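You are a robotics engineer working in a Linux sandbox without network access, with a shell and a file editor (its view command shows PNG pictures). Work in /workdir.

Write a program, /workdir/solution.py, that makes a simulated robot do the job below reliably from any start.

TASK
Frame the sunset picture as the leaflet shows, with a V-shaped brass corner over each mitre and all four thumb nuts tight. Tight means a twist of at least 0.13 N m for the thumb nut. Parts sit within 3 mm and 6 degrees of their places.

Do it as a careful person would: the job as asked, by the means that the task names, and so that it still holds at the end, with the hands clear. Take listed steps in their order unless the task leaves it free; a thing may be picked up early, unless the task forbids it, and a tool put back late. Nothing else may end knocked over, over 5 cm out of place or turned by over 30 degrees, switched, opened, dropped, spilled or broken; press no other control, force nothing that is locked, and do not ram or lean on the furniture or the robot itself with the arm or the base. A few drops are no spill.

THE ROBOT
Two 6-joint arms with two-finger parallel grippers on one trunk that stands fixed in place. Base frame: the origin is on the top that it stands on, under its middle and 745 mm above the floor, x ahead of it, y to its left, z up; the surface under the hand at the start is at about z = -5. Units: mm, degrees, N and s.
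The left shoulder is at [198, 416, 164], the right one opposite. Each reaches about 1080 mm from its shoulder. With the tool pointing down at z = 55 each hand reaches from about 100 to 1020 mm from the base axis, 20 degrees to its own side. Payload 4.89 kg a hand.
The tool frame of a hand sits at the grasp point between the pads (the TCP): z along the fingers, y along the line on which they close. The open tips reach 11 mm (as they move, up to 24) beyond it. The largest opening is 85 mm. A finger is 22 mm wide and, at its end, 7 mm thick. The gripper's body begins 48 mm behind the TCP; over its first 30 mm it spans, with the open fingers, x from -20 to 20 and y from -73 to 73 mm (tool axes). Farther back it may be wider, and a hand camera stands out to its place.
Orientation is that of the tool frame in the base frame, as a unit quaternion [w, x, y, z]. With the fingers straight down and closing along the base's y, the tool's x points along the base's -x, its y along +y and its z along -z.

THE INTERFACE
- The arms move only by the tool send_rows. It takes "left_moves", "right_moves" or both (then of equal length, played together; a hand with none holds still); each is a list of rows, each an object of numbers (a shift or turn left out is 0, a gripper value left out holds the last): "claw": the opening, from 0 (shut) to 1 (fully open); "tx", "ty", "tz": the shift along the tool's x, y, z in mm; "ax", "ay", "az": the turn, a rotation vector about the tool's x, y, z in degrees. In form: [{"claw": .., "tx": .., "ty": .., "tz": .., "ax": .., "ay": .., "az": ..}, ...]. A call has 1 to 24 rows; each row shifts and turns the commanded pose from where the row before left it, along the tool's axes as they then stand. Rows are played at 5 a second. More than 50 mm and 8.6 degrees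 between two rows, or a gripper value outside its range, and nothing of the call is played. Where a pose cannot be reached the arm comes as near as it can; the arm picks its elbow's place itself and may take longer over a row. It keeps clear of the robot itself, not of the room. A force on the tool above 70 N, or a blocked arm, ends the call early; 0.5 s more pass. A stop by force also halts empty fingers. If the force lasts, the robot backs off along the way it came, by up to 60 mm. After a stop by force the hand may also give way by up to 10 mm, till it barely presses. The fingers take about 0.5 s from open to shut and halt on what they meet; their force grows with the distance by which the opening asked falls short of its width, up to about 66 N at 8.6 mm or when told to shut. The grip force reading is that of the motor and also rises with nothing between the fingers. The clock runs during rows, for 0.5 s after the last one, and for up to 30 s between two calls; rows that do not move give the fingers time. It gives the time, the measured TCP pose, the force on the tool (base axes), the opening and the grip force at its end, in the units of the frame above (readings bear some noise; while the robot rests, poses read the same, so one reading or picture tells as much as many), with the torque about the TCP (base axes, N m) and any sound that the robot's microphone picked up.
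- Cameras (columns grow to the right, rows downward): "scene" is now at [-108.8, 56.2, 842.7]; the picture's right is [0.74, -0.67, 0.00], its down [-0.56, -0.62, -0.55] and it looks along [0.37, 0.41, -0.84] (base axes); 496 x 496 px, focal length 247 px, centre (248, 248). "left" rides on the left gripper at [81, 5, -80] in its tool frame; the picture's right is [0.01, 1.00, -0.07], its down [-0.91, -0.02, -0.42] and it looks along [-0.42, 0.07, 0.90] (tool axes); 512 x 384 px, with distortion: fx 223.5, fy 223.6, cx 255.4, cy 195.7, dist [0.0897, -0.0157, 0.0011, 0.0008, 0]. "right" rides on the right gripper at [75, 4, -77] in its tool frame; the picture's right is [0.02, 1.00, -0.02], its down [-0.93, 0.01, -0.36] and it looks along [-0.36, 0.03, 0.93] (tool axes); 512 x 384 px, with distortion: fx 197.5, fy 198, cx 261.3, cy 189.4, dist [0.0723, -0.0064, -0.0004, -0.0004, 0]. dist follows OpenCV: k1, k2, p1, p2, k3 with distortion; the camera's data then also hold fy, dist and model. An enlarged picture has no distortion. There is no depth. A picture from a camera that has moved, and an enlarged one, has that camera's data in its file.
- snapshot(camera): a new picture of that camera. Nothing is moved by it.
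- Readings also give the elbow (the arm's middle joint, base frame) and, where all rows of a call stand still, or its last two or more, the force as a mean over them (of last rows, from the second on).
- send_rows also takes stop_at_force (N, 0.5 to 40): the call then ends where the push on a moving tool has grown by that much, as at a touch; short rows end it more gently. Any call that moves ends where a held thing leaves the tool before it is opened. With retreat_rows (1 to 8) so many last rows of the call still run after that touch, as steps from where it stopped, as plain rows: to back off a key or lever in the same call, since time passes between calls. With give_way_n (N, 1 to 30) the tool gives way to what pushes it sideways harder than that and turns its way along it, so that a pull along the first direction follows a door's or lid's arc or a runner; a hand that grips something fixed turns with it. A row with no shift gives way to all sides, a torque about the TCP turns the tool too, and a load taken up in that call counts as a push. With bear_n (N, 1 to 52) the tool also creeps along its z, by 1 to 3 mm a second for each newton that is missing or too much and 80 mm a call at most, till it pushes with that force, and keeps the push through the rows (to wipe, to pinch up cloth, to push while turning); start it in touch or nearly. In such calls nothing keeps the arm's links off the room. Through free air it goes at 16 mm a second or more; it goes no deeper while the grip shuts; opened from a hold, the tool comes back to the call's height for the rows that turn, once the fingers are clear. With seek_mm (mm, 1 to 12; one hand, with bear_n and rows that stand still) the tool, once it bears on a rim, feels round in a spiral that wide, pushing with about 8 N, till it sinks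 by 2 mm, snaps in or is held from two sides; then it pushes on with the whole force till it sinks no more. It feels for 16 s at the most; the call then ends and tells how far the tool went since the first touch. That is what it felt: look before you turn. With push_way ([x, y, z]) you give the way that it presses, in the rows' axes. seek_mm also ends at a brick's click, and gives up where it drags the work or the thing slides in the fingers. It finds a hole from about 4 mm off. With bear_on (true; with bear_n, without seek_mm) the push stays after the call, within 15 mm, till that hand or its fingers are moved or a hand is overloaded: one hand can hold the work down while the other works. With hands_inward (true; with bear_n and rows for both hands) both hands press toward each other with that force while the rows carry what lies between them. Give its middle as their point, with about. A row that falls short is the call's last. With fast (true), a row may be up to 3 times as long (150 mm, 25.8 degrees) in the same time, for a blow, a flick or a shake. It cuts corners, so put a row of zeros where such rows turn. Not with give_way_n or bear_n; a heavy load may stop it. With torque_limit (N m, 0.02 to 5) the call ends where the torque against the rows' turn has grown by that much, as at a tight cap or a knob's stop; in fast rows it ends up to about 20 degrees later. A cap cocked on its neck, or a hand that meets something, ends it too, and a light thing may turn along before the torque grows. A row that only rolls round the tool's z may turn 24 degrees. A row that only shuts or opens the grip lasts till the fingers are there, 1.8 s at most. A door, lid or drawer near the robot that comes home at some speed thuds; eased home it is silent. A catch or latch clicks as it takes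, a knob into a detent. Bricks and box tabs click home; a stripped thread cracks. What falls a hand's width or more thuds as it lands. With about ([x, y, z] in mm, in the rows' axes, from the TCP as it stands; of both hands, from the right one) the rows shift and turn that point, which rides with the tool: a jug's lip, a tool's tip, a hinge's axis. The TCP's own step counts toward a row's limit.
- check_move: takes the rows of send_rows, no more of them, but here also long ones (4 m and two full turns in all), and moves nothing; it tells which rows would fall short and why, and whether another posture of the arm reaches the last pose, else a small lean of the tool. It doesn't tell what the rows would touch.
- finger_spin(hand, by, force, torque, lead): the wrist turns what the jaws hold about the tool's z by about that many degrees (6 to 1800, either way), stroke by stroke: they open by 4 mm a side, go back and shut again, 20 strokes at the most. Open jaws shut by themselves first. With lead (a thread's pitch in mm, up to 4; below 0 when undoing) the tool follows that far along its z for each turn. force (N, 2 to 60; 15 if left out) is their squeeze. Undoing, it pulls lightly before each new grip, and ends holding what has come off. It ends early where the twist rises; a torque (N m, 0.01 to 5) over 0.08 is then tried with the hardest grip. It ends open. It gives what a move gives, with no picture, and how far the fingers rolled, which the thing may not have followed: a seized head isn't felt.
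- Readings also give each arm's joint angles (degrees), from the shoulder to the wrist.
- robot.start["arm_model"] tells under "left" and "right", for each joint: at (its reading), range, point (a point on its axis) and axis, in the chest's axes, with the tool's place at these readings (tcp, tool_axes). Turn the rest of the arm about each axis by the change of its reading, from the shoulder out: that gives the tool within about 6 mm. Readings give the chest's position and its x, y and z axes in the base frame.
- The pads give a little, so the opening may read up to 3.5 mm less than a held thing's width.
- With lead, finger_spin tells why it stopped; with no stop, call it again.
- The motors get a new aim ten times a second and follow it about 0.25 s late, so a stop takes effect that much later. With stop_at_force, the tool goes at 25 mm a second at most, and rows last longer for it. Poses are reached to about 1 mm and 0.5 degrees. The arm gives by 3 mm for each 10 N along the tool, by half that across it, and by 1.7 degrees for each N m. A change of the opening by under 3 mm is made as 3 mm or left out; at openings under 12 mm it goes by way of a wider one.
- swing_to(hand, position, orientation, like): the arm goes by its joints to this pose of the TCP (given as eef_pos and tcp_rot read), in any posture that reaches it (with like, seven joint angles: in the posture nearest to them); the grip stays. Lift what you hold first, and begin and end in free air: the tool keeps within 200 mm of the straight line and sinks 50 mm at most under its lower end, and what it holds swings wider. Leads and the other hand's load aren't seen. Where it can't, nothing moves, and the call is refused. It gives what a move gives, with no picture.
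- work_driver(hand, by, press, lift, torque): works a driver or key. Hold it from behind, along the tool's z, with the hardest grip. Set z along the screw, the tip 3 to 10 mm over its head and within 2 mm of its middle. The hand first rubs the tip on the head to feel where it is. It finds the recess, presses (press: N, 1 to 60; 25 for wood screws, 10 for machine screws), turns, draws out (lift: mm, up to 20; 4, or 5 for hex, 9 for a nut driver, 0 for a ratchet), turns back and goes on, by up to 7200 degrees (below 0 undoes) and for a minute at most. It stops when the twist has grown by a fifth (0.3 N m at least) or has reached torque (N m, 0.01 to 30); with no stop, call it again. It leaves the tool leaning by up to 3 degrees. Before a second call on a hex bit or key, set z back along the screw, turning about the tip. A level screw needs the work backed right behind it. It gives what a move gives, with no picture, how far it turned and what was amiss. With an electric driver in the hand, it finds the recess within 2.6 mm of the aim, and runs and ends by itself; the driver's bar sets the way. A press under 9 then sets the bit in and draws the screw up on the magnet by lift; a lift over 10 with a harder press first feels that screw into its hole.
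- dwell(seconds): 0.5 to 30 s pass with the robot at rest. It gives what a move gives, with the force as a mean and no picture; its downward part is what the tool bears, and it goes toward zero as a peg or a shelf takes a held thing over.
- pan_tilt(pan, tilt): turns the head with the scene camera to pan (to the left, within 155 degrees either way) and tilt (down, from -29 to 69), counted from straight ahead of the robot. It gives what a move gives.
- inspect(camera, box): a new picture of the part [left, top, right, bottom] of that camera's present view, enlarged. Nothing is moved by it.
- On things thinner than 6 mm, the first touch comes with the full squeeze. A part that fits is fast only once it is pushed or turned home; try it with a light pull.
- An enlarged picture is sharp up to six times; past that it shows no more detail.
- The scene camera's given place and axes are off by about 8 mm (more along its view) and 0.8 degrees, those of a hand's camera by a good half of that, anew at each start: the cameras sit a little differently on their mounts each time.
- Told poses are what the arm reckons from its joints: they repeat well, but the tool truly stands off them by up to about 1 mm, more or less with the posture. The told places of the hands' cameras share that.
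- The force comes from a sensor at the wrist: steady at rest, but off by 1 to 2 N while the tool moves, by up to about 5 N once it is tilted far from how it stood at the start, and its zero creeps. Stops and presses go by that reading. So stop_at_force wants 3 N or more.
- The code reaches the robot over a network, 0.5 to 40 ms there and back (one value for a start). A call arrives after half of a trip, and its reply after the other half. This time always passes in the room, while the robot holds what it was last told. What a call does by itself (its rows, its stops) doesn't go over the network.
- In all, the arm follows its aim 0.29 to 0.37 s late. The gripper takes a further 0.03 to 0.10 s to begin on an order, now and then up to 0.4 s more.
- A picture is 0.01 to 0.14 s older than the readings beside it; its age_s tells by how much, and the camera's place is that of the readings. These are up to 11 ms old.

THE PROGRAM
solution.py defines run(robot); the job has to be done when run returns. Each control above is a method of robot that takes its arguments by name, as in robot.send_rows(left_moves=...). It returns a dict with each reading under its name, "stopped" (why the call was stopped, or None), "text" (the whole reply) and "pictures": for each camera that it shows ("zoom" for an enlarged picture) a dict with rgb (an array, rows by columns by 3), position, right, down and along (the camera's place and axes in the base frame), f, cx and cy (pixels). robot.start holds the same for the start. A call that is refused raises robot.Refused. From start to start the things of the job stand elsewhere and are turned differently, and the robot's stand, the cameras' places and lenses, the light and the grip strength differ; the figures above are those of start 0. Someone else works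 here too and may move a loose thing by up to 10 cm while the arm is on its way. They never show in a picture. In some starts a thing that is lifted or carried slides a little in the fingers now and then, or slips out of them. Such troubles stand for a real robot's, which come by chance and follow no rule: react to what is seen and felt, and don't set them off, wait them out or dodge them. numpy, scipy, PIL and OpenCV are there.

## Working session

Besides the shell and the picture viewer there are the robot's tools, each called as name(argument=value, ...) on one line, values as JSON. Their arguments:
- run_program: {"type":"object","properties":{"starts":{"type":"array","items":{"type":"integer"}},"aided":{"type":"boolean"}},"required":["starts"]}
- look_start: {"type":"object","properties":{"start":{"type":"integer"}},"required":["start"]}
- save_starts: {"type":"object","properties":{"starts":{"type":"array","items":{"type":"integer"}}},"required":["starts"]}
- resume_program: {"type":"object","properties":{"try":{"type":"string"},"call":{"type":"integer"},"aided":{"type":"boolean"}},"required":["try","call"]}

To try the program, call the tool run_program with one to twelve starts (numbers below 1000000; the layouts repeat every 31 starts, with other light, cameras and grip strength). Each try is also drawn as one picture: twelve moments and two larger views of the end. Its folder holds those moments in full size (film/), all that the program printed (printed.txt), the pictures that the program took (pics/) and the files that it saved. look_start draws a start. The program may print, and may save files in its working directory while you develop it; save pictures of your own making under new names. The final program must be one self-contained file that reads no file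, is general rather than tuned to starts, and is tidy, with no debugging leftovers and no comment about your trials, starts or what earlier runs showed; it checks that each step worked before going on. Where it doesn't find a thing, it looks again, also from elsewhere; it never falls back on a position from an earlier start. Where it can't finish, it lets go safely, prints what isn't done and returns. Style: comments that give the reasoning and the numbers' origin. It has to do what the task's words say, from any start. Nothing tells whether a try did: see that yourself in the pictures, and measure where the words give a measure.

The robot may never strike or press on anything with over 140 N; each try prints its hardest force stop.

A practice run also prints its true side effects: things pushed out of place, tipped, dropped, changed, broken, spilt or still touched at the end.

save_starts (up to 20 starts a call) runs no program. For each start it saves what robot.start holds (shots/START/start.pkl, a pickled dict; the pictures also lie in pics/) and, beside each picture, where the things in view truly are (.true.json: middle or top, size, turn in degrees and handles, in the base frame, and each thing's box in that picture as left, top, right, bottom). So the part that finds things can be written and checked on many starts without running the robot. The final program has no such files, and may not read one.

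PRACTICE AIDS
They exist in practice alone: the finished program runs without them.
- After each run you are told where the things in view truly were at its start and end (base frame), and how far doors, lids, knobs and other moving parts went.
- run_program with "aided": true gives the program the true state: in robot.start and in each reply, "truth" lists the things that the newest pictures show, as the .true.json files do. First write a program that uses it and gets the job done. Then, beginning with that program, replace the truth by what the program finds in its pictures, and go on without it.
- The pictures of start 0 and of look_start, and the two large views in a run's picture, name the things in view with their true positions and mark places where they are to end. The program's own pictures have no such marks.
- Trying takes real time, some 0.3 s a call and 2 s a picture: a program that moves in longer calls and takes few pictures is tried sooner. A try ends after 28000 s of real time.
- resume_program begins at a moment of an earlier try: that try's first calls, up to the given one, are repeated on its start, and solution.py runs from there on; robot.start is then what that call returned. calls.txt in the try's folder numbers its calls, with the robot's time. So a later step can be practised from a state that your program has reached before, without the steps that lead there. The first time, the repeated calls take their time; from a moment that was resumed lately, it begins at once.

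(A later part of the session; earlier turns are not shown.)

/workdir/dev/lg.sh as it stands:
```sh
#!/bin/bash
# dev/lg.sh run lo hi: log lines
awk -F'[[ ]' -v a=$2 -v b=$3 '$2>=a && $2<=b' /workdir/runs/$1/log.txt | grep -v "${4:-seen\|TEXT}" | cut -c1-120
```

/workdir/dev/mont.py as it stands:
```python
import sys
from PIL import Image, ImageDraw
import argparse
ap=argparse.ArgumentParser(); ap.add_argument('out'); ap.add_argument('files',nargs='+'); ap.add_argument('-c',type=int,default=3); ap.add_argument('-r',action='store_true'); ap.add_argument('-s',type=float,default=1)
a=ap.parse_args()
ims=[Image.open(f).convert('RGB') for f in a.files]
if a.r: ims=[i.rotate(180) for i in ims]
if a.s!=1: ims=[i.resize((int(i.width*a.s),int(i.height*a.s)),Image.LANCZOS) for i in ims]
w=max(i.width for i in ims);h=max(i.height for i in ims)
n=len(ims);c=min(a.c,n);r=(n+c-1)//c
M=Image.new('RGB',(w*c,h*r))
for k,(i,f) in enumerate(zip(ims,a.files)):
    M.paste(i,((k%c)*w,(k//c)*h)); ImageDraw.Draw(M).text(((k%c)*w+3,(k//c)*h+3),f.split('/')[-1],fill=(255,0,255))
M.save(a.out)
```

```bash
cd /workdir && python3 dev/pp.py 040_start137 l | tr -d '\n' | tail -c 400; python3 dev/pp.py 040_start137 1004-1026 -c 4 -s 0.7; for s in 130 177 182 154 190; do echo "=== $s"; grep -E "STEP 1[6-9]|DROPPED|fetch|straddle|lies|turn|shove|Trouble|short|measure nut" runs/040_start$s/log.txt | awk '/STEP 16/{f=1} f' | sed -e 's/measure nut \[.*\]/m/' -e 's/ [0-9]*s\]/]/' | cut -c1-90 | tr '\n' ' '; echo; done
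```

```text
82, 789, 790, 793, 794, 797, 798, 804, 805, 810, 813, 816, 819, 822, 823, 826, 829, 844, 847, 848, 851, 852, 855, 856, 859, 862, 878, 881, 882, 885, 886, 889, 890, 905, 908, 909, 912, 913, 916, 917, 923, 924, 927, 928, 929, 937, 944, 945, 948, 949, 952, 953, 961, 968, 971, 974, 977, 978, 981, 984, 1004, 1007, 1008, 1011, 1012, 1015, 1016, 1019, 1020, 1023, 1024, 1030, 1031, 1034, 1035, 1036, 1047]=== 130
[604] STEP 16 a thumb nut [615] m 0.84 [619] m 0.79 [623] m 0.83 [627] DROPPED nut [ 434.9  358.6   92.5 -153.4    0.3] [627] Trouble with a thumb nut: dropped. [644] m 0.96 [648] m 0.79 [652] m 0.79 [668] short -1.73 [ 0.7  0.2 -2.1] [670] STEP 17 a thumb nut [677] m 0.77 [681] m 0.79 [685] m 0.79 [689] DROPPED nut [ 407.5  279.2   93.4 -120.7    0.3] [689] Trouble with a thumb nut: dropped. [706] fetch nut 4.0 [716] straddle nut 19.0 1.16 [739] lies [(0, -101, 4414), (90, -142, 4246), (90, 31, 4235)] [739] turn 180 left 12 [756] m 0.67 [764] lies [(0, -80, 4272), (90, 26, 3899), (90, -164, 3899)] [768] m 0.44 [768] Trouble with a thumb nut: the nut has moved. [779] m 0.48 [787] lies [(0, -90, 4456), (90, 16, 4002), (90, -167, 3991)] [791] m 0.44 [791] Trouble with a thumb nut: the nut has moved. [802] m 0.62 [810] lies [(0, -111, 4247), (90, -141, 3977), (90, -142, 3970)] [814] m 0.42 [814] Trouble with a thumb nut: the nut has moved. [825] m 0.54 [833] lies [(0, -101, 4520), (90, 15, 4089), (90, -168, 4081)] [837] m 0.44 [837] Trouble with a thumb nut: the nut has moved. [848] m 0.59 [856] lies [(0, -110, 4483), (90, 17, 4017), (90, -162, 3999)] [860] m 0.44 [860] Trouble with a thumb nut: the nut has moved. [871] m 0.68 [879] lies [(0, -69, 4198), (90, 21, 3865), (90, -164, 3864)] [883] m 0.44 [883] Trouble with a thumb nut: the nut has moved. 
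=== 177
[592] STEP 16 a thumb nut [602] m 1.0 [606] m 0.62 [610] m 0.69 [614] DROPPED nut [401.5  20.5  88.4 126.    0.3] [614] Trouble with a thumb nut: dropped. [632] fetch nut 4.0 [642] straddle nut 18.53 -0.05 [665] lies [(0, -13, 7926), (90, -177, 7254), (90, -3, 7248)] [665] turn 180 left 12 [668] Trouble with a thumb nut: the fingers missed the nut. [687] fetch nut 4.0 [697] straddle nut 18.91 -0.04 [722] lies [(0, -33, 5454), (90, -119, 5066), (90, -126, 5057)] [722] turn 180 left 12 [739] m 0.55 [747] lies [(90, -169, 7026), (90, -170, 7013), (90, 14, 6999)] [747] turn 90 left 2.03 [774] lies [(0, -24, 7192), (90, -179, 6707), (90, -176, 6705)] [774] turn 180 left 12 [792] m 0.59 [800] lies [(0, -33, 7002), (90, -177, 6929), (90, -178, 6914)] [804] m 0.37 [804] Trouble with a thumb nut: the nut has moved. [816] m 0.52 [824] lies [(0, -37, 5202), (90, 5, 5048), (90, 6, 5044)] [828] m 0.32 [828] Trouble with a thumb nut: the nut has moved. [839] m 0.34 [848] lies [(90, -175, 7149), (90, -174, 7118), (90, -178, 7117)] [848] turn 90 left 6.79 [875] lies [(0, -1, 5583), (90, 36, 5146), (90, -145, 5146)] [875] turn 180 left 12 [892] m 0.39 [901] lies [(90, -177, 7120), (90, -176, 7119), (90, -177, 7113)] [901] turn 90 left 12 [929] lies [(0, -3, 7444), (90, -175, 6883), (90, 180, 6881)] [929] turn 180 left 12 [946] m 0.37 [954] lies [(0, -7, 5486), (90, 5, 5435), (90, 5, 5422)] [958] m 0.34 [958] Trouble with a thumb nut: the nut has moved. [969] m 0.4 [977] lies [(90, -174, 7168), (90, -173, 7154), (90, 6, 7100)] [977] turn 90 left 11.36 [1004] lies [(0, -21, 5630), (90, 44, 5147), (90, -129, 5144)] [1004] turn 180 left 12 [1021] m 0.43 [1029] lies [(90, -176, 7110), (90, -174, 7109), (90, -171, 7068)] [1029] turn 90 left 12 [1056] lies [(0, -34, 7624), (90, 179, 7028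), (90, -6, 7023)] [1056] turn 180 left 12 [1073] m 0.44 [1081] lies [(90, -177, 7140), (90, -178, 7133), (0, -18, 7133)] [1081] turn 90 left 12 [1108] lies [(0, -8, 7112), (90, 176, 6597), (90, 177, 6591)] [1108] turn 180 left 12 [1125] m 0.36 [1133] lies [(90, -177, 7223), (90, -175, 7222), (90, -176, 7215)] [1133] turn 90 left 12 [1160] lies [(0, -30, 7642), (90, 175, 7089), (90, 178, 7083)] [1160] turn 180 left 12 [1170] Trouble with a thumb nut: the nut cannot be brought to lie as it should. [1181] m 1.0 [1185] m 0.54 [1189] m 0.69 [1206] short -1.54 [0.6 1.2 1.2] [1208] STEP 17 a thumb nut [1215] m 1.0 [1219] m 0.55 [1223] m 0.71 [1227] DROPPED nut [304.8 117.1  87.8 109.1   0.1] [1227] Trouble with a thumb nut: dropped. [1244] m 0.55 [1244] fetch nut 4.0 [1254] straddle nut 20.07 0.12 [1270] m 0.45 [1278] lies [(90, -117, 5216), (90, 64, 5213), (90, -116, 5207)] [1278] turn 90 right -0.09 [1278] fetch nut 4.0 [1288] straddle nut 13.9 0.0 [1304] m 0.4 [1312] lies [(0, 52, 6664), (90, -175, 5981), (90, -178, 5979)] [1316] m 0.33 [1316] Trouble with a thumb nut: the nut has moved. [1327] m 0.55 [1335] lies [(0, 70, 6595), (90, -173, 5971), (90, -174, 5965)] [1339] m 0.36 [1339] Trouble with a thumb nut: the nut has moved. [1351] m 0.5 [1360] lies [(0, 71, 6608), (90, -174, 5908), (90, -173, 5906)] [1364] m 0.33 [1364] Trouble with a thumb nut: the nut has moved. [1376] m 0.42 [1384] lies [(0, 58, 5408), (90, -107, 5213), (90, -106, 5207)] [1388] m 0.36 [1388] Trouble with a thumb nut: the nut has moved. [1399] m 0.37 [1407] lies [(0, 65, 6583), (90, -177, 5923), (90, -178, 5920)] [1411] m 0.38 [1411] Trouble with a thumb nut: the nut has moved. [1422] m 0.44 [1430] lies [(0, 56, 5515), (90, 75, 5198), (90, -105, 5180)] [1434] m 0.22 [1434] Trouble with a thumb nut: the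 nut has moved. 
=== 182
[550] STEP 16 a thumb nut [557] m 1.0 [561] m 0.52 [565] m 0.6 [569] DROPPED nut [ 298.9  101.6   96.4 -124.1    0.5] [569] Trouble with a thumb nut: dropped. [592] Trouble with a thumb nut: the nut is not where it seemed to be. [603] m 0.71 [603] fetch nut 4.0 [613] straddle nut 18.8 0.61 [629] m 0.68 [637] lies [(0, -127, 6242), (90, 14, 5591), (90, 19, 5582)] [641] m 0.54 [645] m 0.58 [649] Trouble with a thumb nut: the left arm: stopped in row 10 (left hand): the held thin [666] fetch nut 3.44 [676] straddle nut 18.43 3.53 [691] m 0.43 [699] lies [(90, -150, 5892), (90, 29, 5891), (90, 29, 5887)] [699] turn 90 right 12 [731] lies [(0, 36, 5596), (90, 34, 5366), (90, -144, 5356)] [731] turn 180 right 12 [748] m 0.38 [757] lies [(90, 65, 5686), (0, 46, 5679), (90, 65, 5675)] [757] turn 90 right 12 [774] m 0.68 [783] lies [(0, 31, 5547), (90, 28, 5125), (90, -151, 5116)] [787] m 0.52 [791] m 0.57 [807] short 1.32 [0.5 0.3 0.7] [810] STEP 17 a thumb nut [817] m 1.0 [821] m 0.52 [825] m 0.71 [829] DROPPED nut [ 492.3   14.7   93.9 -134.9    0.1] [829] Trouble with a thumb nut: dropped. [846] m 0.68 [846] fetch nut 4.0 [856] straddle nut 18.43 0.5 [871] m 0.7 [879] lies [(0, 37, 7771), (90, -179, 6839), (90, -177, 6824)] [883] m 0.58 [887] m 0.55 [903] short -0.18 [-0.2  0.6 -2. ] [905] STEP 18 a thumb nut [912] m 1.0 [916] m 0.52 [920] m 0.69 [935] short -0.23 [-0.2  0.1  0.5] [937] STEP 19 a thumb nut [973] m 0.0 [973] Trouble with a thumb nut: the nut is not where it seemed to be. [1005] m 0.51 [1009] m 0.18 [1009] Trouble with a thumb nut: the nut has moved. [1021] m 0.48 [1021] fetch nut 4.0 [1032] straddle nut 0.0 12.28 [1032] Trouble with a thumb nut: the fingers missed the fallen nut. [1045] Trouble with a thumb nut: the nut is not where it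 seemed to be. [1082] m 0.36 [1082] fetch nut -4.99 [1082] shove [-10.26 -28.19   0.  ] [1105] m 0.39 [1105] fetch nut -4.99 [1105] shove [-10.26 -28.19   0.  ] [1122] m 0.36 [1122] fetch nut -4.99 [1122] shove [-10.26 -28.19   0.  ] [1139] m 0.24 [1139] fetch nut -1.13 [1149] straddle nut 0.0 29.68 [1149] Trouble with a thumb nut: the fingers missed the fallen nut. [1162] m 0.24 [1162] fetch nut -4.99 [1162] shove [-19.28 -22.98   0.  ] [1179] m 0.16 [1179] fetch nut -1.13 [1189] straddle nut 0.0 29.88 [1189] Trouble with a thumb nut: the fingers missed the fallen nut. [1202] m 0.13 [1202] fetch nut -4.99 [1202] shove [-15.   -25.98   0.  ] [1219] m 0.16 [1219] fetch nut -1.13 [1229] straddle nut 0.0 29.88 [1229] Trouble with a thumb nut: the fingers missed the fallen nut. 
=== 154
[529] STEP 16 a thumb nut [536] m 1.0 [540] m 0.83 [544] m 0.83 [548] DROPPED nut [387.6  42.3  92.8 -96.3   0.2] [548] Trouble with a thumb nut: dropped. [570] m 0.53 [570] fetch nut 4.0 [580] straddle nut 18.26 36.01 [596] m 1.0 [600] m 0.83 [604] m 0.88 [619] short 0.15 [-0.6 -0.2  1.4] [621] STEP 17 a thumb nut [628] m 1.0 [632] m 0.81 [636] m 0.83 [651] short -0.45 [-0.5 -0.1  1.3] [653] STEP 18 a thumb nut [660] m 1.0 [664] m 0.83 [668] m 0.81 [672] DROPPED nut [276.6 137.7  94.  -81.2   0.2] [672] Trouble with a thumb nut: dropped. [690] m 0.56 [690] fetch nut -2.97 [700] straddle nut 0.0 40.17 [700] Trouble with a thumb nut: the fingers missed the fallen nut. [713] m 0.56 [713] fetch nut -2.97 [723] straddle nut 0.0 40.17 [723] Trouble with a thumb nut: the fingers missed the fallen nut. [736] m 0.82 [736] fetch nut -2.97 [746] straddle nut 0.0 42.17 [746] Trouble with a thumb nut: the fingers missed the fallen nut. [760] m 0.88 [760] fetch nut -1.76 [770] straddle nut 0.0 41.7 [770]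 Trouble with a thumb nut: the fingers missed the fallen nut. [783] m 0.84 [783] fetch nut -2.97 [793] straddle nut 0.0 42.77 [793] Trouble with a thumb nut: the fingers missed the fallen nut. [806] m 0.55 [806] fetch nut -1.97 [816] straddle nut 0.0 42.09 [816] Trouble with a thumb nut: the fingers missed the fallen nut. 
=== 190
[561] STEP 16 a thumb nut [568] m 0.96 [572] m 0.71 [576] m 0.77 [580] DROPPED nut [ 391.6 -120.1   96.3 -139.5    0.5] [580] Trouble with a thumb nut: dropped. [598] fetch nut 3.5 [609] straddle nut 18.06 3.16 [633] lies [(0, -31, 5284), (90, 17, 4844), (90, 10, 4838)] [633] turn 180 left 12 [650] m 0.58 [658] lies [(0, -31, 4797), (90, 162, 4679), (90, 159, 4667)] [662] m 0.38 [662] Trouble with a thumb nut: the nut has moved. [673] m 0.56 [681] lies [(0, -64, 4933), (90, 160, 4814), (90, 161, 4808)] [685] m 0.46 [685] Trouble with a thumb nut: the nut has moved. [697] m 0.39 [707] lies [(0, -47, 4749), (90, 162, 4599), (90, 163, 4598)] [711] m 0.38 [711] Trouble with a thumb nut: the nut has moved. [722] m 0.46 [732] lies [(0, -45, 4631), (90, 162, 4498), (90, 160, 4493)] [736] m 0.42 [736] Trouble with a thumb nut: the nut has moved. [747] m 0.46 [755] lies [(0, -52, 4968), (90, 160, 4870), (90, 161, 4863)] [759] m 0.42 [759] Trouble with a thumb nut: the nut has moved. [770] m 0.52 [779] lies [(0, -61, 4600), (90, 162, 4468), (90, 159, 4458)] [783] m 0.4 [783] Trouble with a thumb nut: the nut has moved. 
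```

View /workdir/dev/m.png

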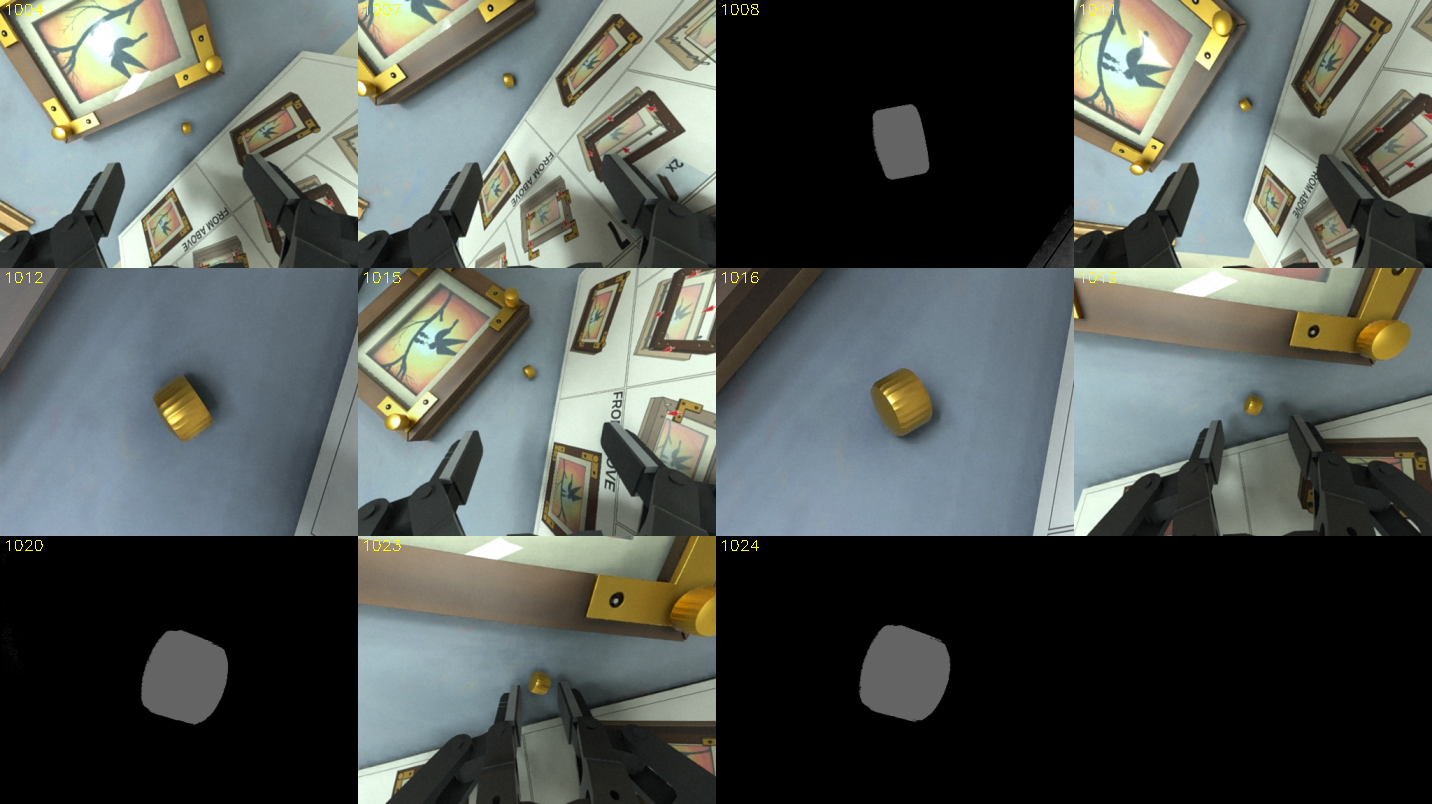

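```bash
cd /workdir && python3 dev/pp.py 040_start182 t nut 550 1000 | cut -c1-170 | head -40; dev/lg.sh 040_start182 637 652; grep -n -i -E "floor|dropped|side effect" runs/040_start182/*.txt | grep -v "log.txt\|calls.txt" | head
```

```text
574 [((14, 68, 7), -13, 82), ((493, -53, 5), 61, 0), ((509, -19, 5), -178, 0)]
687 [((318, -49, 7), 13, 82), ((493, -53, 5), 61, 0), ((509, -19, 5), -178, 0)]
718 [((315, -45, 5), -42, 180), ((493, -53, 5), 61, 0), ((509, -19, 5), -178, 0)]
744 [((313, -42, 7), -131, 82), ((493, -53, 5), 61, 0), ((509, -19, 5), -178, 0)]
770 [((319, -45, 5), -175, 0), ((493, -53, 5), 61, 0), ((509, -19, 5), -178, 0)]
797 [((377, 158, 81), -160, 0), ((493, -53, 5), 61, 0), ((509, -19, 5), -178, 0)]
801 [((420, 109, 81), -160, 0), ((493, -53, 5), 61, 0), ((509, -19, 5), -178, 0)]
813 [((419, 25, 54), -170, 0), ((493, -53, 5), 61, 0), ((509, -19, 5), -178, 0)]
833 [((419, 25, 54), -170, 0), ((493, -53, 5), 61, 0), ((509, -20, 5), -174, 0)]
867 [((318, -45, 5), -143, 0), ((419, 25, 54), -170, 0), ((493, -53, 5), 61, 0)]
893 [((381, 250, 78), -125, 0), ((419, 25, 54), -170, 0), ((493, -53, 5), 61, 0)]
897 [((419, 25, 54), -170, 0), ((429, 331, 79), -125, 0), ((493, -53, 5), 61, 0)]
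899 [((419, 25, 54), -170, 0), ((429, 332, 79), -125, 0), ((493, -53, 5), 61, 0)]
908 [((419, 26, 54), -170, 0), ((429, 249, 54), -125, 0), ((493, -53, 5), 61, 0)]
926 [((300, 254, 79), 128, 0), ((419, 26, 54), -170, 0), ((429, 249, 54), -125, 0)]
930 [((260, 314, 78), 128, 0), ((419, 26, 54), -170, 0), ((429, 249, 54), -125, 0)]
940 [((260, 255, 54), 127, 0), ((419, 25, 54), -170, 0), ((429, 248, 54), -125, 0)]
977 [((260, 255, 54), 127, 0), ((419, 25, 54), -170, 0), ((429, 248, 54), -125, 0)]
[637 978s] lies [(0, -127, 6242), (90, 14, 5591), (90, 19, 5582)]
[637 978s] bore -0.01
[637 978s] bore 0.0
[637 978s] plan nut left lean 0 [12.46 12.44 12.6 ]
[641 985s] measure nut [-0.09  0.06 -0.   -0.    0.   -0.  ] 0.54
[645 987s] measure nut [-0.19 -0.05 -0.   -0.   -0.   -0.  ] 0.58
[647 991s] grip nut 20.3 20.3
[649 995s] Trouble with a thumb nut: the left arm: stopped in row 10 (left hand): the held thing left the tool; the comm
```

```bash
cd /workdir && s=170; grep -E "STEP 1[5-9]|DROPPED|fetch|straddle|lies|turn|shove|Trouble|short|measure corner" runs/040_start$s/log.txt | awk '/STEP 15/{f=1} f' | sed -e 's/measure corner \[.*\]/m/' -e 's/ [0-9]*s\]/]/' | cut -c1-90 | tr '\n' ' '; echo; python3 dev/pp.py 040_start170 t corner 640 840 | cut -c1-170 | head -20; s=189; grep -E "STEP 4|DROPPED|fetch|straddle|lies|turn|shove|Trouble|short|measure|in hand|grip" runs/040_start$s/log.txt | awk '/STEP 4/{f=1} f' | sed -e 's/ [0-9]*s\]/]/' | cut -c1-110 | tr '\n' ' '; echo; python3 dev/pp.py 040_start189 t spacer 100 290 | cut -c1-170 | head -20
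```

```text
[640] STEP 15 a brass corner [669] m 0.52 [674] m 0.29 [674] Trouble with a brass corner: the corner has moved. [679] m 0.44 [679] Trouble with a brass corner: the corner is not where it seemed to be. [705] m 0.39 [705] fetch corner 4.0 [715] straddle corner 10.6 0.17 [715] Trouble with a brass corner: the fingers missed the fallen corner. [725] m 0.41 [725] fetch corner 4.0 [735] straddle corner 16.71 0.24 [757] m 0.47 [757] fetch corner 4.0 [767] straddle corner 10.28 0.87 [767] Trouble with a brass corner: the fingers missed the fallen corner. [777] m 0.45 [777] fetch corner 4.0 [787] straddle corner 10.28 0.77 [787] Trouble with a brass corner: the fingers missed the fallen corner. [797] m 0.44 [797] fetch corner 4.0 [807] straddle corner 10.28 0.17 [807] Trouble with a brass corner: the fingers missed the fallen corner. [829] m 0.98 [833] Trouble with a brass corner: the fingers missed the corner. 
640 [((229, 109, 25), -11, 0), ((250, 221, 25), -100, 0), ((378, -302, 15), 167, 90), ((408, 190, 25), 169, 0)]
773 [((228, 110, 25), -11, 0), ((250, 221, 25), -100, 0), ((378, -302, 15), 167, 90), ((407, 190, 25), 169, 0)]
793 [((213, 121, 25), -15, 0), ((243, 230, 25), -104, 0), ((378, -302, 15), 167, 90), ((398, 189, 25), 165, 0)]
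[120] STEP 4 the spacer [126] measure spacer [-0.14  0.04  0.18 -2.79  0.24 -0.72] 0.9 [129] measure spacer [ 0.12 -0.07  0.    0.   -0.    0.05] 0.91 [132] measure spacer [-0.12 -0.08 -0.   -0.    0.   -0.05] 0.91 [135] grip spacer 11.8 11.61 [138] in hand [-1.52 -0.67  0.02 -0.29 -0.02  0.01] 0.99 [139] DROPPED spacer [315.7 157.1  87.7 -89.2   0.7] [139] Trouble with the spacer: dropped. [152] measure spacer [ 1.87 -1.56  3.56  2.23  4.67 -0.29] 0.4 [152] Trouble with the spacer: the spacer is not where it seemed to be. [172]    seen short rail [ 334.  -178.6   -5.2  173.5    0. ] 0.41 [172]    seen short rail [116.9 -75.1  -5.2  94.9   0. ] 0.35 [178] measure spacer [ 2.23  2.41 -6.12 -6.16 -1.07 -0.92] 0.4 [178] Trouble with the spacer: the spacer is not where it seemed to be. [197]    seen short rail [ 334.4 -177.2   -5.2  173.5    0. ] 0.41 [197]    seen short rail [114.7 -73.3  -5.2  94.9   0. ] 0.36 [203] measure spacer [ 1.39 -1.    3.85  0.54  3.39 -0.49] 0.41 [203] Trouble with the spacer: the spacer is not where it seemed to be. [222]    seen short rail [ 334.3 -178.2   -5.2  173.5    0. ] 0.41 [222]    seen short rail [115.6 -73.3  -5.2  94.9   0. ] 0.34 [229] measure spacer [-2.27  1.56 -5.45  1.55 -6.4  -2.  ] 0.38 [229] Trouble with the spacer: the spacer is not where it seemed to be. [249]    seen short rail [ 332.3 -178.2   -5.2  173.5    0. ] 0.42 [249]    seen short rail [116.8 -75.2  -5.2  94.2   0. ] 0.35 [249]    seen short rail [418.4 645.1  -5.2  -6.5   0. ] 0.06 [261] measure spacer [-2.61  5.37 -3.74 -7.13 -2.3   0.5 ] 0.41 [261] Trouble with the spacer: the spacer is not where it seemed to be. [280]    seen short rail [ 334.4 -177.2   -5.2  173.5    0. ] 0.39 [280]    seen short rail [115.7 -73.2  -5.2  94.9   0. ] 0.34 [282]    TEXT left hand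 out of reach, approached as far as the arm can: row 9 (row 9: the arm would meet the r [283] Trouble with the spacer: the left arm: a pose is out of reach. 
138 [((307, 416, 46), -79, 4)]
143 [((279, 281, 19), -85, 13)]
```

```bash
cd /workdir && python3 dev/pp.py 040_start170 t corner 0 650 | cut -c1-170 | awk 'NR<3 || /, 90\)/' | head -5; grep -E "STEP|DROPPED|Trouble" runs/040_start170/log.txt | cut -c1-100 | tr '\n' ' '; python3 dev/pp.py 040_start170 669 674 705 829 -c 4 -s 0.7; cp dev/m.png dev/m0.png;  python3 dev/pp.py 040_start189 143 149 152 -c 4 -s 0.7; python3 dev/mont.py dev/m1.png dev/m0.png dev/m.png -c 1 2>/dev/null
```

```text
3 [((282, -330, 3), -95, 0), ((364, -345, 3), -118, 0), ((451, -358, 3), -93, 0), ((534, -363, 3), 108, 0)]
14 [((282, -330, 3), -95, 0), ((364, -345, 3), -118, 0), ((410, -356, -4), -99, 0), ((451, -358, 3), -93, 0), ((534, -363, 3), 108, 0)]
405 [((282, -330, 3), -95, 0), ((378, -302, 15), 167, 90), ((410, -356, -4), -99, 0), ((451, -358, 3), -93, 0), ((534, -363, 3), 108, 0)]
408 [((282, -330, 3), -95, 0), ((378, -302, 15), 167, 90), ((451, -358, 3), -93, 0), ((534, -363, 3), 108, 0)]
411 [((282, -330, 3), -95, 0), ((378, -302, 15), 167, 90), ((410, -356, -4), -99, 0), ((451, -358, 3), -93, 0), ((534, -363, 3), 108, 0)]
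[0 0s] STEP 0 finding the kit [56 78s] STEP 1 measuring the right camera [88 170s] STEP 2 the picture [121 240s] STEP 3 finding the pane [124 244s] STEP 4 the spacer [159 295s] STEP 5 the window mount [196 356s] STEP 6 the pane [221 401s] STEP 7 a long rail [250 442s] STEP 8 a long rail [278 479s] STEP 9 a short rail [290 495s] DROPPED short rail [ 225.9 -161.5   68.9   -4.2    0.2] [290 495s] Trouble with a short rail: dropped. [324 549s] STEP 10 a short rail [355 598s] STEP 11 bringing the studs within reach [358 600s] STEP 12 a brass corner [375 619s] DROPPED corner [ 377.9 -216.4   82.4  131.7    0.5] [375 619s] Trouble with a brass corner: dropped. [399 646s] Trouble with a brass corner: the fingers missed the corner. [425 680s] Trouble with a brass corner: the fingers missed the fallen corner. [496 784s] STEP 13 a brass corner [505 797s] Trouble with a brass corner: the corner is not where it seemed to be. [522 820s] DROPPED corner [ 265.6  202.    83.  -101.4    0.2] [522 820s] Trouble with a brass corner: dropped. [540 843s] Trouble with a brass corner: the fingers missed the corner. [603 919s] STEP 14 a brass corner [640 965s] STEP 15 a brass corner [674 1029s] Trouble with a brass corner: the corner has moved. [679 1035s] Trouble with a brass corner: the corner is not where it seemed to be. [715 1087s] Trouble with a brass corner: the fingers missed the fallen corner. [767 1156s] Trouble with a brass corner: the fingers missed the fallen corner. [787 1180s] Trouble with a brass corner: the fingers missed the fallen corner. [807 1204s] Trouble with a brass corner: the fingers missed the fallen corner. [833 1238s] Trouble with a brass corner: the fingers missed the corner. 
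```

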